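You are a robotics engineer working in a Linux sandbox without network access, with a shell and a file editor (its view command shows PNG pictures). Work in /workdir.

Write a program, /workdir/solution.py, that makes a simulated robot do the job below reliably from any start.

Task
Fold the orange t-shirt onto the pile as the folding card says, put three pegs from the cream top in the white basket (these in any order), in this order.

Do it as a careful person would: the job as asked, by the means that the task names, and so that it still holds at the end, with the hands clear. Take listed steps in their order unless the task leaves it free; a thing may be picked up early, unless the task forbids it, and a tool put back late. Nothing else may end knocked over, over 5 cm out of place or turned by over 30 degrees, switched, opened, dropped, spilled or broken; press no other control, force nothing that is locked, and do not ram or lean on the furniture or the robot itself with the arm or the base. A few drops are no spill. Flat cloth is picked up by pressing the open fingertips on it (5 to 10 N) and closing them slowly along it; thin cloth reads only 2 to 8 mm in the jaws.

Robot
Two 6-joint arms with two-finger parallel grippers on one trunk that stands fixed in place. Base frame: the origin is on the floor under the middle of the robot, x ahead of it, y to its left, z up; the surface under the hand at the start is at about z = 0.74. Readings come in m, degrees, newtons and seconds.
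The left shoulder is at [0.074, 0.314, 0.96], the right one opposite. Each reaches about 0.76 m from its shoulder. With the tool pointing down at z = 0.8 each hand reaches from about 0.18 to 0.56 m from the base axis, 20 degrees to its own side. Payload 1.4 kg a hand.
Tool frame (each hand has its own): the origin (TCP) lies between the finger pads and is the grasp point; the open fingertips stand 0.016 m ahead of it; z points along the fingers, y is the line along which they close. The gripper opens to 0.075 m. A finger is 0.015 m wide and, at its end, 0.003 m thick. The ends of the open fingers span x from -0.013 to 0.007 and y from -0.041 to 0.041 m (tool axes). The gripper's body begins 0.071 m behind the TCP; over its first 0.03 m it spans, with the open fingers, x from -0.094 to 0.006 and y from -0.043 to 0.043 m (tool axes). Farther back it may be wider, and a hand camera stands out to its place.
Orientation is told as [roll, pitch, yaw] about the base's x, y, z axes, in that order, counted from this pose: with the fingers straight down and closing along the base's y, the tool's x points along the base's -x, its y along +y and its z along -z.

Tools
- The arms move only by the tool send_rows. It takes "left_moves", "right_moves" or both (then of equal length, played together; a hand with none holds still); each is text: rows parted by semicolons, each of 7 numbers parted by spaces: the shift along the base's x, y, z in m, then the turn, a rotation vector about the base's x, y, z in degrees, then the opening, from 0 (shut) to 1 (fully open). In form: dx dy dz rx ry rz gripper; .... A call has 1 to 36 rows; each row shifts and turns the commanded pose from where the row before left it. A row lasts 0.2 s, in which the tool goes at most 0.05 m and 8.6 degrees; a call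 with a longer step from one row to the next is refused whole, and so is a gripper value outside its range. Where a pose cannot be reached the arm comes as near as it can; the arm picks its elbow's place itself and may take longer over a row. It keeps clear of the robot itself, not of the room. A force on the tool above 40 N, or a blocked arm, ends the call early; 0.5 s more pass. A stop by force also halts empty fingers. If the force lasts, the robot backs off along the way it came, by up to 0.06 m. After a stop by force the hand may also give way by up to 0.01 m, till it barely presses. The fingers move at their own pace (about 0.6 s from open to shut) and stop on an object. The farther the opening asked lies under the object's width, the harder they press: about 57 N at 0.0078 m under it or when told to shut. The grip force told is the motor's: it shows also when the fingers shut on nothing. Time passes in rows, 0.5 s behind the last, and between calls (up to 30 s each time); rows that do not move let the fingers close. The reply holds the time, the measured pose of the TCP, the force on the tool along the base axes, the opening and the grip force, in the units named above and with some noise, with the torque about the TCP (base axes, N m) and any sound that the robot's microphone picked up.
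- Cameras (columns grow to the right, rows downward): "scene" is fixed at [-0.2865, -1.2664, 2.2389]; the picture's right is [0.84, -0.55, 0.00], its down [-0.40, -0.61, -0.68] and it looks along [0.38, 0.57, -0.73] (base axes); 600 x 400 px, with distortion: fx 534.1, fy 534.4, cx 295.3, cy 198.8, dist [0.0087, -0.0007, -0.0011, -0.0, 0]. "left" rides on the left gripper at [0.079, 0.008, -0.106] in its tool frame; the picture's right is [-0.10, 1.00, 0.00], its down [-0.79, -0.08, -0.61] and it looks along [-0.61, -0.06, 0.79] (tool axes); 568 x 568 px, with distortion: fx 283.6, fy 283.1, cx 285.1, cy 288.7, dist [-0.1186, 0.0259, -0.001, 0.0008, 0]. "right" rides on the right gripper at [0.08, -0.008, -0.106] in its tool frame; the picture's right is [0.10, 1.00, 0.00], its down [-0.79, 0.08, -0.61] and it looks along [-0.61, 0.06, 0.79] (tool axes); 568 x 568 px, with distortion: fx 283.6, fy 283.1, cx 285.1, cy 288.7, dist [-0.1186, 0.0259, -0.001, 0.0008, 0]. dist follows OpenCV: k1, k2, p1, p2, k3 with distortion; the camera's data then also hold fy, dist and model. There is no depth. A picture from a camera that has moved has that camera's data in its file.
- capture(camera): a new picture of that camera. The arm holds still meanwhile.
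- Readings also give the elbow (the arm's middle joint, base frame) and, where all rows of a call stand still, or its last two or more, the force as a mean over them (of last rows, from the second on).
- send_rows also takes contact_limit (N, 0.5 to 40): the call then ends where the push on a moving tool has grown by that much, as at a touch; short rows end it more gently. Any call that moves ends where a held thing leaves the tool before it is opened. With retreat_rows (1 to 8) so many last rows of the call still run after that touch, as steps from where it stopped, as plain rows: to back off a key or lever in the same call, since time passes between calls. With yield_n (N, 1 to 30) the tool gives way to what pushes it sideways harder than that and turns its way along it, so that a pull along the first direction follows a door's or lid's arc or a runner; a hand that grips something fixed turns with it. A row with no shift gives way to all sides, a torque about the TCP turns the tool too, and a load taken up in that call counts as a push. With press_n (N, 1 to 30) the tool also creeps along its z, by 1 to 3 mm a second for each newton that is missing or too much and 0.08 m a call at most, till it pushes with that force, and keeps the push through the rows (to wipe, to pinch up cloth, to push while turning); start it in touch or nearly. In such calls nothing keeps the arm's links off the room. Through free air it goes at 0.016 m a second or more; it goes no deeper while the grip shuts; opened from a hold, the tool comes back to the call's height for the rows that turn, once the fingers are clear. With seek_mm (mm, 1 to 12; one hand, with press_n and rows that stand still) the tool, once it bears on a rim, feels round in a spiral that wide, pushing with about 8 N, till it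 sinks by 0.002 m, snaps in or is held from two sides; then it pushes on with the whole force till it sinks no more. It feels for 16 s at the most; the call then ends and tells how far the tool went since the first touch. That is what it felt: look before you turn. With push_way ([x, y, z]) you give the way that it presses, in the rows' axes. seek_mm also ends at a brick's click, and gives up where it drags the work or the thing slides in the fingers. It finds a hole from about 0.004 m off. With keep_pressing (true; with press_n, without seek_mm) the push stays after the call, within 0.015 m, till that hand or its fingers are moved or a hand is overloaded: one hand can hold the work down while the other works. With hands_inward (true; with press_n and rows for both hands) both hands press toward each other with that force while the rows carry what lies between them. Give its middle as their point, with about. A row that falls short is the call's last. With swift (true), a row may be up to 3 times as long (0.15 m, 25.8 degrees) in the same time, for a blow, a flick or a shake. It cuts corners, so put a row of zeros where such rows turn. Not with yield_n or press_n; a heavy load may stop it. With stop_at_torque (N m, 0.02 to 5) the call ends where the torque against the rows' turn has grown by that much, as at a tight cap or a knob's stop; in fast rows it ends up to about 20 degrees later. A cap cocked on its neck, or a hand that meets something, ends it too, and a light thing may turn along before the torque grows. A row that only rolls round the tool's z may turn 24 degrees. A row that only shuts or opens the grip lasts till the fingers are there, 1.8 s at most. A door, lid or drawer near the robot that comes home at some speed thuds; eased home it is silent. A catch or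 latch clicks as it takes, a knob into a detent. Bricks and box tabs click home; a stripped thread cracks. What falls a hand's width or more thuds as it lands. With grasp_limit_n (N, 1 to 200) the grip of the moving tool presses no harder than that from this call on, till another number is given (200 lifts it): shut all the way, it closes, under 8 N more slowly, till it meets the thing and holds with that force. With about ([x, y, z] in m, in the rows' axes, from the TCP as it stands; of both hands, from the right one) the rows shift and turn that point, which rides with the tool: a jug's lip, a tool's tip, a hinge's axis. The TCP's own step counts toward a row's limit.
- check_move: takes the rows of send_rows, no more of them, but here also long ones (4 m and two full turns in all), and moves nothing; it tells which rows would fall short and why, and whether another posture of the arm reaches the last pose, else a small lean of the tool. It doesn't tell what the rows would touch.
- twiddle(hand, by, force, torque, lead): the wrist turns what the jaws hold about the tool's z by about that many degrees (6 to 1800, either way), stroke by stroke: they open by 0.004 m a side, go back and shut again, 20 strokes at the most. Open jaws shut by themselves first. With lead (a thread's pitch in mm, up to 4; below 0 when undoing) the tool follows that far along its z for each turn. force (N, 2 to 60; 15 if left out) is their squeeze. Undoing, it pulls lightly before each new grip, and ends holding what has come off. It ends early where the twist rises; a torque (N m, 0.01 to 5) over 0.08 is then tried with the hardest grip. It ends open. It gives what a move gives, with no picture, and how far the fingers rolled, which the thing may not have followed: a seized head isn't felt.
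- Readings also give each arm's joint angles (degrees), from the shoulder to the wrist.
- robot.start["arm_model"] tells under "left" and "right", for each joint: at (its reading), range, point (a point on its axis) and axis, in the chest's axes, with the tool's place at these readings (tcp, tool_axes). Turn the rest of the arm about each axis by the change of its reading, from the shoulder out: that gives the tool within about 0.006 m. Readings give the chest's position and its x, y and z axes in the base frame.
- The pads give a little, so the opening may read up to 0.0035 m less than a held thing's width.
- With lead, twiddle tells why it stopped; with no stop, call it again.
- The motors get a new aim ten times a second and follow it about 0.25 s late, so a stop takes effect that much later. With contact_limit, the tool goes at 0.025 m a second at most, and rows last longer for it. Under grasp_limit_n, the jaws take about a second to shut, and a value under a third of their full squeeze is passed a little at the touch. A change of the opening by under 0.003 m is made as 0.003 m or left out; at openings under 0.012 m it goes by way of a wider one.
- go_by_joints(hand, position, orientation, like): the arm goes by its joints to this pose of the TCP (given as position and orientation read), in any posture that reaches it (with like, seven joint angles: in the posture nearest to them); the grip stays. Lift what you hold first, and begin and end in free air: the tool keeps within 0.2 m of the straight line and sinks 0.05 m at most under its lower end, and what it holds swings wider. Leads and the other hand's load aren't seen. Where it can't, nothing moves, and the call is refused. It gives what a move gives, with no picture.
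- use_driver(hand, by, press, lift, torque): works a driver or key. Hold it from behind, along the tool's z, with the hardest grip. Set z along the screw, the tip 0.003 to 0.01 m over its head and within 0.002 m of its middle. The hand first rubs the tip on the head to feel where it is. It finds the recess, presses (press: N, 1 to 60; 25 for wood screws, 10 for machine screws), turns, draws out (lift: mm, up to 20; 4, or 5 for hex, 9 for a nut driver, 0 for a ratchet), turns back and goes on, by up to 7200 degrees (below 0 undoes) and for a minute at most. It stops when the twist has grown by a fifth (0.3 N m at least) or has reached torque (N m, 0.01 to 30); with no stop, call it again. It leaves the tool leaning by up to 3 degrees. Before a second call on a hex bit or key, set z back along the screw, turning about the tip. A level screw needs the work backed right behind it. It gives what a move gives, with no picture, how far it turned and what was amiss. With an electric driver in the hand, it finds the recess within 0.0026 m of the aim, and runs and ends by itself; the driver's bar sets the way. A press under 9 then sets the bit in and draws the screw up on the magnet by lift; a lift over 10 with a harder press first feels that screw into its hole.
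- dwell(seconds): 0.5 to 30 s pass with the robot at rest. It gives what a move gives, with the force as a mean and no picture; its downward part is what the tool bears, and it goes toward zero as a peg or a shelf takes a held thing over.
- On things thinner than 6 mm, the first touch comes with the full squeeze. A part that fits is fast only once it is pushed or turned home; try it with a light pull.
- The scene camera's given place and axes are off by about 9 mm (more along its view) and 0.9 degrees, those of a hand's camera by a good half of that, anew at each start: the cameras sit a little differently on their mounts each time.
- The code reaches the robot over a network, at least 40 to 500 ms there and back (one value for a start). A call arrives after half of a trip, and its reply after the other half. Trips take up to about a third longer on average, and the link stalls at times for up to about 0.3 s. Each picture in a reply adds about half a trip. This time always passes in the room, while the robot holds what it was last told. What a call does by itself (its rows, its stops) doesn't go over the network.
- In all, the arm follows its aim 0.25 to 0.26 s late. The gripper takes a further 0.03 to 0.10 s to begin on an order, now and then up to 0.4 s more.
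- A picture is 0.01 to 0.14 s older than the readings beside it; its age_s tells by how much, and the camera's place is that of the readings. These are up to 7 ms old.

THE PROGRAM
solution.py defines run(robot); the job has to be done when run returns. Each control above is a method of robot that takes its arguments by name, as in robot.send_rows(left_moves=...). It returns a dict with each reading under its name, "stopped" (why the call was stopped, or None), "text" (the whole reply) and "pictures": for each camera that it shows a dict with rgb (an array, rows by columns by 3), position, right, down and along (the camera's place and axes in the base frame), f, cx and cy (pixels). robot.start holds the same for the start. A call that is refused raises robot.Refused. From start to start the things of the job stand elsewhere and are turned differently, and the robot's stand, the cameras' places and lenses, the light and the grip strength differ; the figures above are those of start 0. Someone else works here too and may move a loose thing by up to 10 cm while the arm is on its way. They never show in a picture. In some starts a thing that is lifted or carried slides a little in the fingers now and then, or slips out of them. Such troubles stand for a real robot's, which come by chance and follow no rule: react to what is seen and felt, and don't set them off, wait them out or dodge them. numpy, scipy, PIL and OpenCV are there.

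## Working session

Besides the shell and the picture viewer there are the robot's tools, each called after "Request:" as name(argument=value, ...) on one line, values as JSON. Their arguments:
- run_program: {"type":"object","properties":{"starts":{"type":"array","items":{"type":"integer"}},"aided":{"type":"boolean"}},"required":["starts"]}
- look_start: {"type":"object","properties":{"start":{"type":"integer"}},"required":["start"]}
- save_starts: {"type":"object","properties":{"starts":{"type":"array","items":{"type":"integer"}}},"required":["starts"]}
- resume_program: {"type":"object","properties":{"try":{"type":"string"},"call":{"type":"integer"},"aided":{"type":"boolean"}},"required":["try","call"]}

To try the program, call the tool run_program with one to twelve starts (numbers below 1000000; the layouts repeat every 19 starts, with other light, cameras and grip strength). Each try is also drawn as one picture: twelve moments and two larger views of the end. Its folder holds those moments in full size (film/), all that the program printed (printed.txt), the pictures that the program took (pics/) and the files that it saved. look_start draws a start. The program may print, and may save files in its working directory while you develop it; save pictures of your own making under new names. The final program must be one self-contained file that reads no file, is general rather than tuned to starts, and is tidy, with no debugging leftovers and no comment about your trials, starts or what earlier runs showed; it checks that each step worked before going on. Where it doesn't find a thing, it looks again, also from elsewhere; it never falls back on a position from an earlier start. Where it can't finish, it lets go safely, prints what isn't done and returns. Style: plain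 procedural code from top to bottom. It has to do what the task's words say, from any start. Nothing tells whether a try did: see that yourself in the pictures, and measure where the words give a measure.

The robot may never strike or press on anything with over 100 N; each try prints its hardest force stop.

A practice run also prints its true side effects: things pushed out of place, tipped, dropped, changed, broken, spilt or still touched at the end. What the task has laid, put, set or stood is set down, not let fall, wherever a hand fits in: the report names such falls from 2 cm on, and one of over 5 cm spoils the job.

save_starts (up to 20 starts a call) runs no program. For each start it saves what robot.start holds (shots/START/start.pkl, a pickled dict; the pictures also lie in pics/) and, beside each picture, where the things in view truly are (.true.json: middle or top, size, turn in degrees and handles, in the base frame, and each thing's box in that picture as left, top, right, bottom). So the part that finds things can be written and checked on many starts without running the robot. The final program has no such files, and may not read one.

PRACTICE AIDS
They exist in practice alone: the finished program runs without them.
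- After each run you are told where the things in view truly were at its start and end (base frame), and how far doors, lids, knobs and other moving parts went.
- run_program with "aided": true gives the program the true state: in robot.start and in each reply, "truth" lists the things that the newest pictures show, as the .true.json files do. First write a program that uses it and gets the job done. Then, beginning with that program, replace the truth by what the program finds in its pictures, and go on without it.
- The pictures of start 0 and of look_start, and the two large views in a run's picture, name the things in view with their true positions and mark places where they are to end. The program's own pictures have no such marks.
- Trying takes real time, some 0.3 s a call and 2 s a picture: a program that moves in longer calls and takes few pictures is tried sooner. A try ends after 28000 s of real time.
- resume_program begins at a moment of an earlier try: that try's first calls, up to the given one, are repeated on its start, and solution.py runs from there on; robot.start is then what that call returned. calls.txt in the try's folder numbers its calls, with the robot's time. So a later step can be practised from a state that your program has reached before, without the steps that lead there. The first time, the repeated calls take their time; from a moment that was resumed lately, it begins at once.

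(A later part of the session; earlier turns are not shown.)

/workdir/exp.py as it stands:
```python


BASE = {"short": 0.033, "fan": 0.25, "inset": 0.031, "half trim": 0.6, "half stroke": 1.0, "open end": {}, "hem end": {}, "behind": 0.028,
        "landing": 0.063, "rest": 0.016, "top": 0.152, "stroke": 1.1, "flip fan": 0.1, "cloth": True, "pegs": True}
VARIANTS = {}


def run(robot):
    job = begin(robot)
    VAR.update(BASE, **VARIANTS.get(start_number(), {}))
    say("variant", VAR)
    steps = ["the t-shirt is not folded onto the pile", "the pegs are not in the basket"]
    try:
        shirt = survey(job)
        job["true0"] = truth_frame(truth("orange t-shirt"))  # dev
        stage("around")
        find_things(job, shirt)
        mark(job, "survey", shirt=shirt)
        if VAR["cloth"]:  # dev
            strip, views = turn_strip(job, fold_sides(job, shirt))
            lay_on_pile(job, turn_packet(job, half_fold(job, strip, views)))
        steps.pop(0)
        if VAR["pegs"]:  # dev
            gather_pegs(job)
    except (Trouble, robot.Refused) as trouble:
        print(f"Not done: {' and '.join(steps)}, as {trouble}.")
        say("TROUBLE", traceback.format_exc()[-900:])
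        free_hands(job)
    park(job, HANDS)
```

View /workdir/runs/030_start100/film.png

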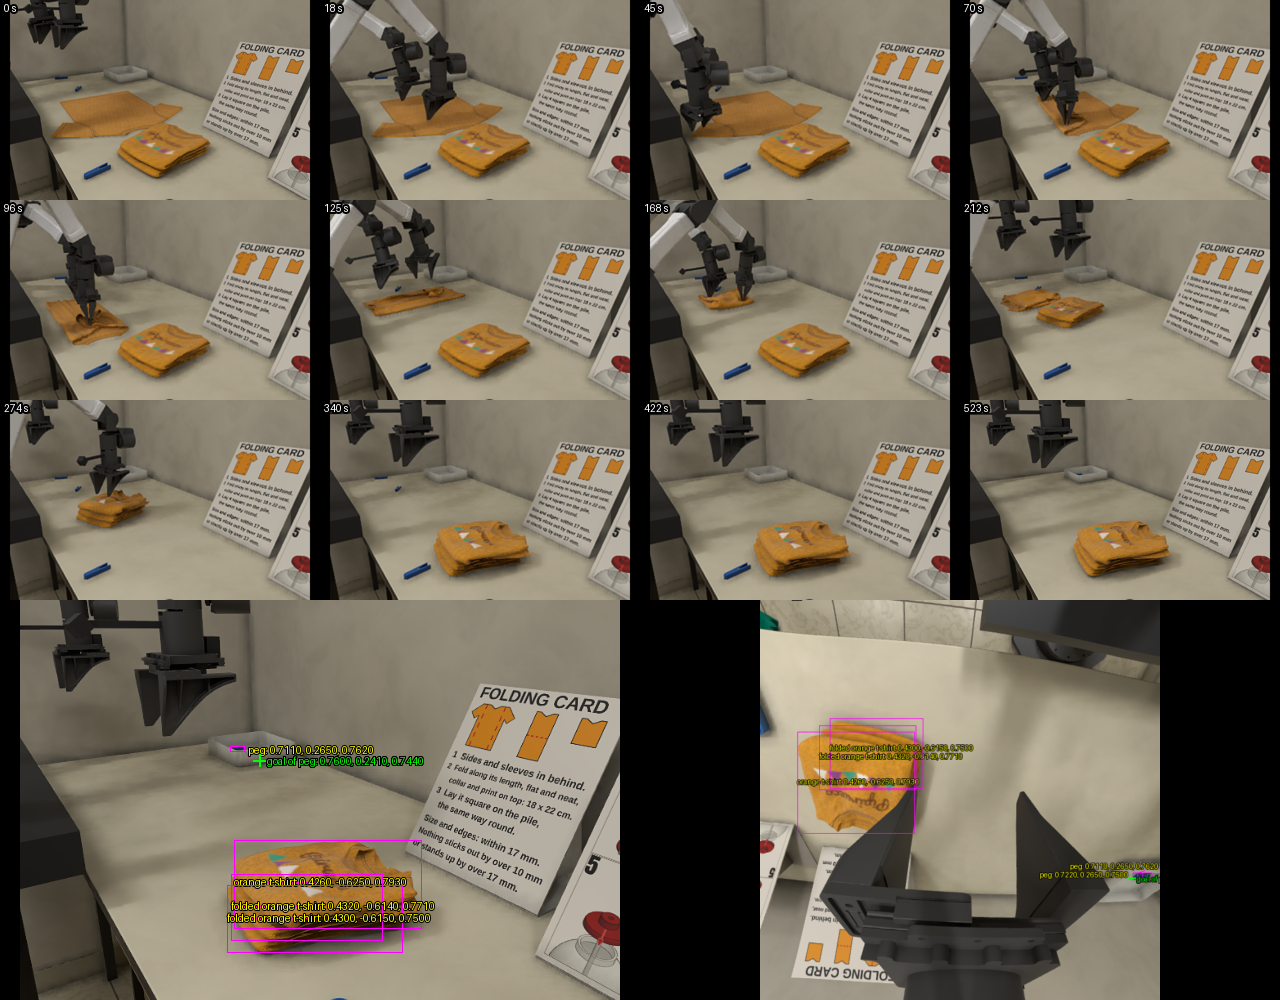

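```bash
cd /workdir && for f in core consts cloth see fold half xfer pegs exp dev; do cp $f.py old/${f}_030.py; done; wc -l core.py consts.py cloth.py see.py fold.py half.py xfer.py pegs.py exp.py dev.py; cat core.py consts.py
```

```text
   559 core.py
    24 consts.py
   319 cloth.py
    85 see.py
   185 fold.py
   167 half.py
   288 xfer.py
   242 pegs.py
    29 exp.py
   113 dev.py
  2011 total
import cv2
import numpy as np
from scipy.spatial.transform import Rotation

HANDS = ("left", "right")
SIDE = {"left": 1.0, "right": -1.0}
TABLE = 0.74
CLOTH = TABLE + 0.002
TIP = 0.016
FULL_OPEN = 0.075
FAST = 0.04
DOWN = np.diag([-1.0, 1.0, -1.0])
UP = np.array([0.0, 0.0, 1.0])
JOINTS = [0, 1, 3, 4, 5, 6]
WRIST_SAG = 0.021
SQUARE_ARM = np.radians([0, 0, 90, 90, 90, 0])
STIFFNESS = np.array([80.0, 80.0, 80.0, 10.0, 10.0, 10.0])
FRICTION = np.radians([0.2, 0.85, 0.6, 0.7, 0.4, 0.8])

# Four corners of the gripper's body and its camera, in the tool's axes, and where each meets the robot's platform.
HAND_CORNERS = np.array([[0, 0.055, -0.071], [0, -0.055, -0.071], [-0.094, 0.055, -0.071], [-0.094, -0.055, -0.071],
                         [0.079, 0, -0.106]])
PLATFORM_FRONT = np.array([0.172, 0.172, 0.172, 0.172, 0.192])
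PLATFORM_TOP = np.array([0.93, 0.93, 0.93, 0.93, 0.885])

# Half the outline of the flat t-shirt: u from the hem to the collar, v from its middle line.
HALF_OUTLINE = np.array([[0.0, 0.1665], [0.261, 0.1651], [0.2446, 0.2013], [0.3407, 0.2561], [0.3974, 0.1521],
                         [0.4312, 0.066], [0.4423, 0.0527], [0.4308, 0.032], [0.4266, 0.0]])
OUTLINE = np.vstack([HALF_OUTLINE, (HALF_OUTLINE * [1, -1])[-2::-1]])


class Trouble(Exception):
    """A step could not be done."""


# ---------------------------------------------------------------- geometry

def turn(vector):
    return cv2.Rodrigues(np.asarray(vector, float))[0]


def turn_vector(matrix):
    return Rotation.from_matrix(matrix).as_rotvec()


def unit(vector):
    return np.asarray(vector, float) / max(np.linalg.norm(vector), 1e-9)


def heading(angle):
    return np.array([np.cos(angle), np.sin(angle)])


def bearing(vector):
    return np.arctan2(vector[1], vector[0])


def wrap(angle, period=2 * np.pi):
    return (angle + period / 2) % period - period / 2


def at(xy, z):
    return np.array([xy[0], xy[1], z])


def to_world(frame, points):
    """frame is (x, y, angle) on the table."""
    c, s = heading(frame[2])
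    return np.asarray(points, float) @ np.array([[c, s], [-s, c]]) + frame[:2]


def to_frame(frame, points):
    c, s = heading(frame[2])
    return (np.asarray(points, float)[..., :2] - frame[:2]) @ np.array([[c, -s], [s, c]])


def tool_axes(yaw, lean=0.0, roll=0.0):
    """Fingers down, turned by yaw, their tips swung ahead by lean and to the left by roll."""
    return turn([0, 0, yaw]) @ turn([roll, 0, 0]) @ turn([0, -lean, 0]) @ DOWN


# ---------------------------------------------------------------- the arms

def forward(arm, q):
    """TCP, tool axes, and the joints' points and axes at the joint angles q."""
    axes, shift, points, directions = np.eye(3), np.zeros(3), [], []
    for point, axis, angle in zip(arm["points"], arm["axes"], q - arm["at"]):
        points.append(axes @ point + shift)
        directions.append(axes @ axis)
        axes = axes @ turn(axis * angle)
        shift = points[-1] - axes @ point
    return axes @ arm["tcp"] + shift, axes @ arm["tool"], np.array(points), np.array(directions)


def true_forward(arm, q):
    """As forward, from the joints' readings, with the calibrated offsets, the wrist's sag and the arm's true stand."""
    q = q + arm["offsets"]
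    q[3] -= WRIST_SAG * np.sin(np.sum((q - SQUARE_ARM)[1:4]))
    tcp, tool, points, directions = forward(arm, q)
    tilt, foot = turn(arm["stand"][:3]), arm["points"][0]
    shift = foot - tilt @ foot + arm["stand"][3:]
    return tilt @ tcp + shift, tilt @ tool, points @ tilt.T + shift, directions @ tilt.T


def inverse(arm, tip, axes):
    """Joint readings that truly put the fingertips there, and how much room they leave (below 0: out of reach)."""
    tcp, tool, points, directions = arm["square"]
    untilt = turn(-arm["stand"][:3])
    tip, axes = points[0] + untilt @ (tip - arm["stand"][3:] - points[0]), untilt @ axes
    wrist0 = at(points[5], points[4][2])
    wrist = tip - TIP * axes[:, 2] - axes @ tool.T @ (tcp - wrist0)
    swing = bearing(wrist - points[0])
    m = turn([0, 0, -swing]) @ axes @ tool.T
    pitch, side, roll = np.arctan2(m[0, 2], m[2, 2]), -np.arcsin(np.clip(m[1, 2], -1, 1)), np.arctan2(m[1, 0], m[1, 1])
    link = points[3][2] - wrist0[2]
    out = np.linalg.norm((wrist - points[0])[:2]) + link * np.sin(pitch) - (points[1][0] - points[0][0])
    rise = wrist[2] + link * np.cos(pitch) - points[1][2]
    upper, fore = points[2] - points[1], points[3] - points[2]
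    a, b, span = np.linalg.norm(upper), np.linalg.norm(fore), np.hypot(out, rise)
    bend = np.arccos(np.clip((span ** 2 - a * a - b * b) / (2 * a * b), -1, 1))
    shoulder = np.arctan2(out, rise) - np.arctan2(b * np.sin(bend), a + b * np.cos(bend))
    elbow = bend - np.arctan2(fore[0], fore[2])
    change = np.array([swing * directions[0][2], shoulder, elbow, pitch + WRIST_SAG * np.sin(pitch) - shoulder - elbow,
                       side * directions[4][0], roll * directions[5][2]])
    q = SQUARE_ARM + change - arm["offsets"]
    room = min(np.min(q - arm["range"][:, 0]), np.min(arm["range"][:, 1] - q), 2.8 * (a + b - span))
    return q, room


def make_arm(start, hand):
    model, chest = start["arm_model"][hand], np.array(start["chest position"])
    arm = {"at": np.radians(model["at"])[JOINTS], "range": np.radians(model["range"])[JOINTS],
           "points": np.array(model["point"])[JOINTS] + chest,
           "axes": np.array([unit(model["axis"][j]) for j in JOINTS]), "tcp": np.array(model["tcp"]) + chest,
           "tool": Rotation.from_matrix(np.array(model["tool_axes"]).T).as_matrix(),
           "offsets": np.zeros(6), "mount": np.zeros(6), "stand": np.zeros(6), "astray": False,
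           "grip": min(1.0, start[hand + "_width"] / FULL_OPEN)}
    arm["square"] = forward(arm, SQUARE_ARM)
    arm["base"] = arm["points"][0][:2]
    take_reading(arm, start, hand)
    return arm


def take_reading(arm, reply, hand):
    """Makes the measured pose the commanded one."""
    arm.update(command=read_pose(reply, hand), aim=read_joints(reply, hand), drag=np.zeros(6), trim=np.zeros(3))


def read_pose(reply, hand):
    axes = Rotation.from_euler("xyz", reply[hand + "_orientation"], degrees=True).as_matrix() @ DOWN
    return np.array(reply[hand + "_position"]), axes


def read_joints(reply, hand):
    return np.radians(reply[hand + "_joint angles"])[JOINTS]


def true_pose(job, hand):
    """Where the fingertips and the tool's axes truly are."""
    tcp, axes = true_forward(job[hand], read_joints(job["reply"], hand))[:2]
    return tcp + TIP * axes[:, 2], axes


def body_gap(job, hand, tip, axes):
    """How far the gripper and its camera stay in front of the robot's own platform."""
    tcp, tool = forward(job[hand], inverse(job[hand], tip, axes)[0])[:2]
    points = tcp + HAND_CORNERS @ tool.T
    return np.min(np.maximum(points[:, 0] - PLATFORM_FRONT, points[:, 2] - PLATFORM_TOP))


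def reaches(job, hand, tip, axes, margin=0.04):
    return inverse(job[hand], tip, axes)[1] > margin and body_gap(job, hand, tip, axes) > 0


def command_for(arm, tip, axes, push=0.0):
    """The next pose to command so that the fingertips get there and press down with this force.

    It allows for the joints' springiness and for the friction that holds each joint back.
    """
    q = inverse(arm, tip + arm["trim"], axes)[0]
    tcp, tool, pivots, directions = forward(arm, q)
    q = q - push * np.cross(directions, tcp + TIP * tool[:, 2] - pivots)[:, 2] / STIFFNESS
    arm["drag"], arm["aim"] = np.clip(arm["drag"] + 4 * (q - arm["aim"]), -FRICTION, FRICTION), q
    return forward(arm, q + arm["drag"])[:2]


def note_stop(job, hands=HANDS):
    """A stop leaves the hands, also one that stood still, commanded to where they are."""
    for hand in hands:
        take_reading(job[hand], job["reply"], hand)
        job[hand]["goal"] = true_pose(job, hand)


def row_text(rows):
    return "; ".join(" ".join(f"{value:.5f}" for value in row) for row in rows)


def play(job, paths, **options):
    """Sends a row for each (fingertips, axes, opening[, push]) of each hand's path; tells whether all were run."""
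    commands = {hand: [job[hand]["command"] + (job[hand]["grip"],)]
                + [command_for(job[hand], tip, axes, *push) + (grip,) for tip, axes, grip, *push in path]
                for hand, path in paths.items()}
    rows = {hand: [] for hand in paths}
    for i in range(len(next(iter(paths.values())))):
        steps = {hand: np.r_[c[i + 1][0] - c[i][0], np.degrees(turn_vector(c[i + 1][1] @ c[i][1].T))]
                 for hand, c in commands.items()}
        parts = int(max(max(np.linalg.norm(s[:3]) / 0.049, np.linalg.norm(s[3:]) / 8.5) for s in steps.values())) + 1
        for hand, step in steps.items():
            grips = np.linspace(commands[hand][i][2], commands[hand][i + 1][2], parts + 1)[1:]
            rows[hand] += [np.r_[step / parts, np.clip(grip, 0, 1)] for grip in grips]
    whole = True
    for first in range(0, len(next(iter(rows.values()))), 36):
        reply = job["robot"].send_rows(**{hand + "_moves": row_text(rows[hand][first:first + 36]) for hand in rows},
                                       **options)
        job["reply"] = reply
        astray = "approached as far" in reply["text"]
        whole = not reply["stopped"] and not astray
        if not whole:
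            break
    for hand, path in paths.items():
        arm = job[hand]
        arm["command"], arm["grip"], arm["goal"] = commands[hand][-1][:2], path[-1][2], path[-1][:2]
        arm["astray"] = arm["astray"] or astray
    if not whole:
        note_stop(job, HANDS if reply["stopped"] else paths)
    return whole


def find_commands(job, hands):
    """After a call that fell short, reckons the commanded poses anew from where the hands rest in free air."""
    for hand in hands:
        arm = job[hand]
        if arm["astray"]:
            say("astray", *miss(job, [hand]))
            arm["aim"], arm["goal"], arm["astray"] = read_joints(job["reply"], hand), true_pose(job, hand), False
            arm["command"] = forward(arm, arm["aim"] + arm["drag"])[:2]


def carry(job, paths):
    """As play, but goes on from where a passing stop has left the hands."""
    for _ in range(3):
        if play(job, paths):
            return True
        if "blocked" in (job["reply"]["stopped"] or ""):
            break
        gaps = sum(np.linalg.norm([pose[0] - job[hand]["goal"][0] for pose in path], axis=1) for hand, path in paths.items())
        paths = {hand: path[int(gaps.argmin()):] for hand, path in paths.items()}
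    return False


def shortfall(job, hand):
    return job[hand]["goal"][0] - true_pose(job, hand)[0]


def trim(job, hands, weights=1.0):
    """Adds to the coming commands what the soft joints have fallen short of the goal."""
    for hand in hands:
        job[hand]["trim"] = job[hand]["trim"] + np.clip(shortfall(job, hand) * weights, -0.015, 0.015)


def between(first, second, share):
    return (first[0] + share * (second[0] - first[0]),
            turn(share * turn_vector(second[1] @ first[1].T)) @ first[1], first[2] + share * (second[2] - first[2]))


def lay_out(job, legs):
    """legs is a list of (speed in m a row, {hand: (fingertips, axes, opening)}); None keeps what was before."""
    hands = [hand for hand in HANDS if any(hand in goals for _, goals in legs)]
    now = {hand: job[hand]["goal"] + (job[hand]["grip"],) for hand in hands}
    paths = {hand: [] for hand in hands}
    for speed, goals in legs:
        then = {hand: tuple(old if new is None else new for old, new in zip(now[hand], goals.get(hand, now[hand])))
                for hand in hands}
        count = 1 + int(max(max(np.linalg.norm(then[hand][0] - now[hand][0]) / speed,
                                np.linalg.norm(turn_vector(then[hand][1] @ now[hand][1].T)) / 0.125) for hand in hands))
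        for hand in hands:
            paths[hand] += [between(now[hand], then[hand], (i + 1) / count) for i in range(count)]
        now = then
    return paths


def move(job, *legs):
    paths = lay_out(job, legs)
    for hand in paths:
        job[hand]["trim"] = np.zeros(3)
    return carry(job, paths)


# ---------------------------------------------------------------- the cameras

def as_view(job, name, picture):
    view = dict(picture, name=name)
    view["given"] = (np.array(picture["position"], float),
                     Rotation.from_matrix(np.array([picture["right"], picture["down"], picture["along"]]).T).as_matrix())
    if name in HANDS:
        tcp, axes = read_pose(job["reply"], name)
        view["q"] = read_joints(job["reply"], name)
        view["on_tool"] = (axes.T @ (view["given"][0] - tcp), axes.T @ view["given"][1])
    view["wobble"] = np.zeros(3)
    place_camera(job, view)
    return view


def place_camera(job, view):
    """Sets the view's true place and axes from the calibration."""
    if view["name"] in HANDS:
        arm = job[view["name"]]
        tcp, tool, points, directions = true_forward(arm, view["q"])
        view["place"] = tcp + tool @ (view["on_tool"][0] + arm["mount"][3:])
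        view["axes"] = turn(view["wobble"]) @ tool @ turn(arm["mount"][:3]) @ view["on_tool"][1]
        view["chain"] = (tool, points, directions)
    else:
        view["place"] = view["given"][0] + job["scene_mount"][3:]
        view["axes"] = turn(job["scene_mount"][:3]) @ view["given"][1]


def look(job, name):
    return as_view(job, name, job["robot"].capture(camera=name)["pictures"][name])


def project(view, points):
    local = (np.asarray(points, float) - view["place"]) @ view["axes"]
    depth = np.maximum(local[..., 2], 1e-3)
    x, y = local[..., 0] / depth, local[..., 1] / depth
    k1, k2, p1, p2, k3 = view.get("dist", np.zeros(5))
    r2 = np.minimum(x * x + y * y, 4.0)
    radial = 1 + r2 * (k1 + r2 * (k2 + r2 * k3))
    pixels = np.stack([view["f"] * (x * radial + 2 * p1 * x * y + p2 * (r2 + 2 * x * x)) + view["cx"],
                       view.get("fy", view["f"]) * (y * radial + p1 * (r2 + 2 * y * y) + 2 * p2 * x * y) + view["cy"]], -1)
    pixels[(local[..., 2] < 0.01) | (r2 >= 4.0)] = -1000
    return pixels


def sight_lines(view, pixels):
    """Directions of these pixels in the camera's own axes."""
    matrix = np.array([[view["f"], 0, view["cx"]], [0, view.get("fy", view["f"]), view["cy"]], [0, 0, 1]])
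    flat = cv2.undistortPointsIter(np.asarray(pixels, float).reshape(-1, 1, 2), matrix,
                                   np.array(view.get("dist", np.zeros(5)), float), None, None, (3, 20, 1e-6))[:, 0]
    return np.c_[flat, np.ones(len(flat))]


def on_level(view, lines, z):
    rays = lines @ view["axes"].T
    return view["place"] + rays * ((z - view["place"][2]) / np.minimum(rays[:, 2], -0.02))[:, None]


def grid(frame, u_range, v_range, cell):
    u, v = np.meshgrid(np.arange(*u_range, cell), np.arange(*v_range, cell), indexing="ij")
    return to_world(frame, np.stack([u, v], -1))


def sample(view, image, points, z):
    """What the image shows at these table points, taken to lie at the height z; 0 outside the picture."""
    pixels = project(view, np.dstack([points, np.full(points.shape[:2], z)])).astype(np.float32)
    return cv2.remap(image, pixels[..., 0], pixels[..., 1], cv2.INTER_LINEAR)


def smooth(view):
    if "smooth" not in view:
        view["smooth"] = cv2.GaussianBlur(view["rgb"].astype(np.float32), (0, 0), 0.7)
    return view["smooth"]


def orange_mask(view):
    r, g, b = np.moveaxis(smooth(view), -1, 0)
    mask = (r - b > 0.40 * (r + b + 12)) & (g > 0.45 * r) & (g < 0.95 * r) & (r > 45)
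    return cv2.morphologyEx(mask.astype(np.uint8), cv2.MORPH_OPEN, np.ones((3, 3), np.uint8))


def bare_mask(view):
    """Light, nearly grey pixels: the table top and the like, but not the robot's dark parts."""
    r, g, b = np.moveaxis(smooth(view), -1, 0)
    return ((np.abs(r - b) < 0.3 * (r + b)) & (g > 0.55 * np.percentile(g[::4, ::4], 85))).astype(np.uint8)


def orange_edges(view, step=3):
    """Sight lines to the places where orange cloth borders on the light table, and to points just outside them."""
    mask, image = orange_mask(view), smooth(view)
    contours = [c[::step, 0] for c in cv2.findContours(mask, cv2.RETR_LIST, cv2.CHAIN_APPROX_NONE)[0] if len(c) > 40]
    pixels = np.vstack(contours + [np.zeros((0, 2), int)])
    pixels = pixels[np.all((pixels > 6) & (pixels < np.array(mask.shape[::-1]) - 7), axis=1)]
    if len(pixels) == 0:
        return np.zeros((0, 3)), np.zeros((0, 3))
    soft = cv2.GaussianBlur(mask.astype(np.float32), (0, 0), 1.5)
    outward = -np.stack([cv2.Sobel(soft, cv2.CV_32F, *d)[pixels[:, 1], pixels[:, 0]] for d in ((1, 0), (0, 1))], 1)
    outward /= np.linalg.norm(outward, axis=1)[:, None] + 1e-9
    across = (pixels[:, None] + outward[:, None] * np.arange(-4, 5.1, 0.5)[None, :, None]).astype(np.float32)
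    profile = cv2.remap(image, across[..., 0], across[..., 1], cv2.INTER_LINEAR)
    inside, outside = profile[:, :2].mean(1), profile[:, -2:].mean(1)
    clear = (outside[:, 1] > 0.75 * inside[:, 1]) & (outside[:, 2] > inside[:, 2] + 25)
    blue = (profile[..., 2] - inside[:, 2:]) / np.maximum(outside[:, 2:] - inside[:, 2:], 1)
    edge = pixels + outward * (0.5 * np.clip(1 - blue, 0, 1).sum(1) - 4.25)[:, None]
    along = outward[:, ::-1] * [1, -1]
    return sight_lines(view, edge)[clear], sight_lines(view, edge + along)[clear]


def edges_on_table(view, low=CLOTH, high=CLOTH):
    """The cloth's edge as points with their outward normals: low where it faces the camera, else high."""
    if "edges" not in view:
        view["edges"] = orange_edges(view)
    points, beside = (on_level(view, lines, low) for lines in view["edges"])
    along = (beside - points)[:, :2]
    normals = along[:, ::-1] * [1, -1] / (np.linalg.norm(along, axis=1)[:, None] + 1e-9)
    facing = (normals * (view["place"] - points)[:, :2]).sum(1) > 0
    return on_level(view, view["edges"][0], np.where(facing, low, high)), normals


def match_outline(frame, outline, points, normals, used=None):
    """For each edge point: its distance outside the nearest side that faces its way, that side's normal, and the gap."""
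    corners = to_world(frame, outline)
    sides = np.roll(corners, -1, 0) - corners
    lengths = np.linalg.norm(sides, axis=1)
    facing = sides[:, ::-1] * [-1, 1] / lengths[:, None]
    offset = points[:, None, :2] - corners
    share = np.clip((offset * sides).sum(-1) / lengths ** 2, 0, 1)
    gap = np.linalg.norm(offset - share[..., None] * sides, axis=-1) + (normals @ facing.T < 0.75)
    if used is not None:
        gap[:, ~used] += 1
    side, each = gap.argmin(1), np.arange(len(points))
    return (offset[each, side] * facing[side]).sum(1), facing[side], gap[each, side]


def rectangle(length, width):
    return np.array([[-1, 1], [1, 1], [1, -1], [-1, -1]]) * [length / 2, width / 2]


def orange_votes(view):
    return orange_mask(view).astype(np.float32) - bare_mask(view)


def find_shape(views, votes_in, outline, angles, z, apart_from=None):
    """The frame in which this outline has most votes for it inside and most against it around, and its score up to 1."""
    cell, origin = 0.008, np.array([-0.2, -1.3, 0.0])
    points = grid(origin, (0, 1.5), (0, 2.4), cell)
    votes = np.clip(sum(sample(view, votes_in(view), points, z) for view in views), -1, 1)
    if apart_from is not None:
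        cv2.fillPoly(votes, [np.round((apart_from - origin[:2])[:, ::-1] / cell).astype(np.int32)], -1.0)
    middle, best = (outline.min(0) + outline.max(0)) / 2, (-np.inf, None)
    for angle in np.radians(angles):
        shape = np.zeros((85, 85), np.float32)
        corners = to_world(np.array([0, 0, angle]), outline - middle) / cell + 42
        cv2.fillPoly(shape, [np.round(corners[:, ::-1]).astype(np.int32)], 1.0)
        rim = cv2.dilate(shape, np.ones((7, 7), np.uint8)) - shape
        score = cv2.matchTemplate(votes, shape - rim, cv2.TM_CCORR) / (shape.sum() + rim.sum())
        i, j = np.unravel_index(score.argmax(), score.shape)
        if score[i, j] > best[0]:
            centre = origin[:2] + (np.array([i, j]) + 42) * cell
            best = (score[i, j], np.r_[centre - middle[0] * heading(angle), angle])
    return best[1], best[0]


def calibrate(job, views, shirt, touches=()):
    """Fits the shirt's frame, the joints' offsets and the cameras' mounts so that all views show the shirt's outline,
    and so that the fingertips lie on it at the touches (hand, joint readings).

    Returns the frame and, for each view, how many edge points agree with it.
    """
    arm_spread = np.r_[np.radians([0.8, 1.2, 1.6, 2.8, 2.3, 1.8]), [0.006] * 3, [0.003] * 3,
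                       0.009, 0.007, 0.0001, 0.006, 0.005, 0.004]
    spread = np.r_[0.05, 0.05, 0.1, [0.016] * 3, [0.012] * 3, arm_spread, arm_spread, [0.003] * 3 * len(views)]
    first = {"left": 9, "right": 27}
    x = np.concatenate([np.zeros(3), job["scene_mount"]] + [job[hand][key] for hand in HANDS for key in ("offsets", "mount", "stand")]
                       + [view["wobble"] for view in views])
    for scale in (40, 40, 30, 30, 20, 20, 14, 10, 7, 5, 3.5, 2.5, 2, 1.5, 1.5):
        normal, pull, agreeing = np.diag(spread ** -2.0), -x / spread ** 2, []
        frame = shirt + x[:3]
        for k, view in enumerate(views):
            place_camera(job, view)
            points, normals = edges_on_table(view)
            error, facing, gap = match_outline(frame, OUTLINE, points, normals)
            rays = points - view["place"]
            distance = np.linalg.norm(rays, axis=1)
            pixel = distance ** 2 / -rays[:, 2] / view["f"]
            push = np.c_[facing, -(facing * rays[:, :2]).sum(1) / rays[:, 2]]
            slope = np.zeros((len(points), len(x)))
            lever = points[:, :2] - frame[:2]
            slope[:, :3] = -np.c_[facing, lever[:, 0] * facing[:, 1] - lever[:, 1] * facing[:, 0]]
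            swing = np.cross(rays, push)
            if view["name"] in HANDS:
                tool, pivots, directions = view["chain"]
                by_joint = (np.cross(points[:, None] - pivots, push[:, None]) * directions).sum(-1)
                i = first[view["name"]]
                slope[:, i:i + 18] = np.c_[by_joint, swing @ tool, push @ tool, np.cross(points - pivots[0], push), push]
                slope[:, 45 + 3 * k:48 + 3 * k] = swing
            else:
                slope[:, 3:9] = np.c_[swing, push]
            near = pixel * (scale if view["name"] in HANDS else max(0.3 * scale, 1.0))
            weight = (distance < 2.5) / (1 + (gap / near) ** 2) ** 2 / (2 * pixel + 1.5 * near) ** 2
            normal += slope.T @ (slope * weight[:, None])
            pull -= slope.T @ (error * weight)
            agreeing.append(int((gap < near).sum()))
        for hand, q in touches:
            tcp, tool, pivots, directions = true_forward(job[hand], q)
            tip, slope = tcp + TIP * tool[:, 2], np.zeros(len(x))
            slope[first[hand]:first[hand] + 18] = np.r_[np.cross(directions, tip - pivots)[:, 2], np.zeros(6),
                                                        np.cross(tip - pivots[0], UP), UP]
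            normal += np.outer(slope, slope) / 0.0005 ** 2
            pull -= slope * (tip[2] - CLOTH) / 0.0005 ** 2
        x += np.linalg.solve(normal, pull)
        job["scene_mount"] = x[3:9].copy()
        for hand, i in first.items():
            job[hand]["offsets"], job[hand]["mount"], job[hand]["stand"] = x[i:i + 18].reshape(3, 6).copy()
        for k, view in enumerate(views):
            view["wobble"] = x[45 + 3 * k:48 + 3 * k].copy()
    for view in views:
        place_camera(job, view)
    for hand in HANDS:
        job[hand]["goal"] = true_pose(job, hand)
    return shirt + x[:3], agreeing


def within_reach(job, hand, tip, axes, most_lean=0.6):
    """The pose leaned away from the arm's base as far as needed, and shifted or turned if that is not enough."""
    outward = at(unit(tip[:2] - job[hand]["base"]), 0)
    for back in (0, 0.01, 0.02, 0.03, 0.045, 0.06, 0.08, 0.11, 0.15, 0.2, 0.3):
        for lean in np.arange(0, most_lean + 1e-6, 0.02):
            place, leaned = tip - back * outward, turn(lean * np.cross(outward, UP)) @ axes
            if inverse(job[hand], place, leaned)[1] > 0.07:
                while body_gap(job, hand, place, leaned) < 0:
                    place = place + [0.002, 0, 0]
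                return place, leaned
    q = np.clip(inverse(job[hand], tip, axes)[0], *(job[hand]["range"] + [0.06, -0.06]).T)
    tcp, axes = true_forward(job[hand], q)[:2]
    return tcp + TIP * axes[:, 2], axes


def travel(job, goals):
    """Swings the hands through free air to (fingertips, axes, opening), each joint turning evenly."""
    ends = {hand: np.array([inverse(job[hand], *pose[:2])[0] for pose in (job[hand]["goal"], goal)])
            for hand, goal in goals.items()}
    count = 2 + int(max(np.max(np.abs(last - first) * [12, 10, 10, 8, 8, 7]) for first, last in ends.values()))
    paths = {}
    for hand, (first, last) in ends.items():
        poses = [true_forward(job[hand], q)[:2] for q in np.linspace(first, last, count)[1:]]
        lowest = min(job[hand]["goal"][0][2], goals[hand][0][2])
        tips = [tcp + TIP * axes[:, 2] for tcp, axes in poses]
        paths[hand] = [within_reach(job, hand, at(tip, max(tip[2], lowest)), axes) + (goals[hand][2],)
                       for tip, (_, axes) in zip(tips, poses)] + [goals[hand]]
        job[hand]["trim"] = np.zeros(3)
    if not carry(job, paths):
        return False
    find_commands(job, goals)
    return True


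def visit(job, poses, grip=1.0):
    """Takes the hands to (fingertips, yaw, lean) and returns their pictures."""
    if move(job, (FAST, {hand: within_reach(job, hand, np.array(tip), tool_axes(yaw, lean)) + (grip,)
                         for hand, (tip, yaw, lean) in poses.items()}), (FAST, {})):
        find_commands(job, poses)
    return [look(job, hand) for hand in poses]


def begin(robot):
    job = {"robot": robot, "reply": robot.start, "scene_mount": np.zeros(6), "tried": []}
    for hand in HANDS:
        job[hand] = make_arm(robot.start, hand)
        job[hand]["goal"] = true_pose(job, hand)
    return job

MIDDLE = np.array([0.22, 0.0])
HALF_WIDTH = 0.09
HALF_STRIP = np.vstack([[[0.0, 0.085], [0.42, 0.096]], HALF_OUTLINE[5:]])
STRIP = np.vstack([HALF_STRIP, (HALF_STRIP * [1, -1])[-2::-1]])
NECK = HALF_OUTLINE[-1]
PACKET = np.array([[-0.11, 0.094], [0.11, 0.094], [0.11, -0.094], [-0.11, -0.094]])
CENTRE = np.zeros(2)
PILE = np.array([[-0.1145, 0.0945], [0.1145, 0.0945], [0.1145, -0.0945], [-0.1145, -0.0945]])
PILE_TOP = TABLE + 0.042
STRIP_HEIGHTS = (TABLE + 0.004, TABLE + 0.006)
PACKET_HEIGHTS = (TABLE + 0.007, TABLE + 0.016)
PILE_HEIGHTS = (TABLE + 0.010, TABLE + 0.032)
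PINCH = 0.036
PINCH_FORCE = 7.0
SLIDE_FORCE = 4.5
THINNEST = 0.0012
LANE = 0.06
BASKET = np.array([[-0.0975, 0.1075], [0.0975, 0.1075], [0.0975, -0.1075], [-0.0975, -0.1075]])
BASKET_FLOOR = TABLE + 0.004
BASKET_RIM = TABLE + 0.05
PEG = np.array([0.036, 0.0085])
PEG_OPENING = 0.042
VAR = {}
```

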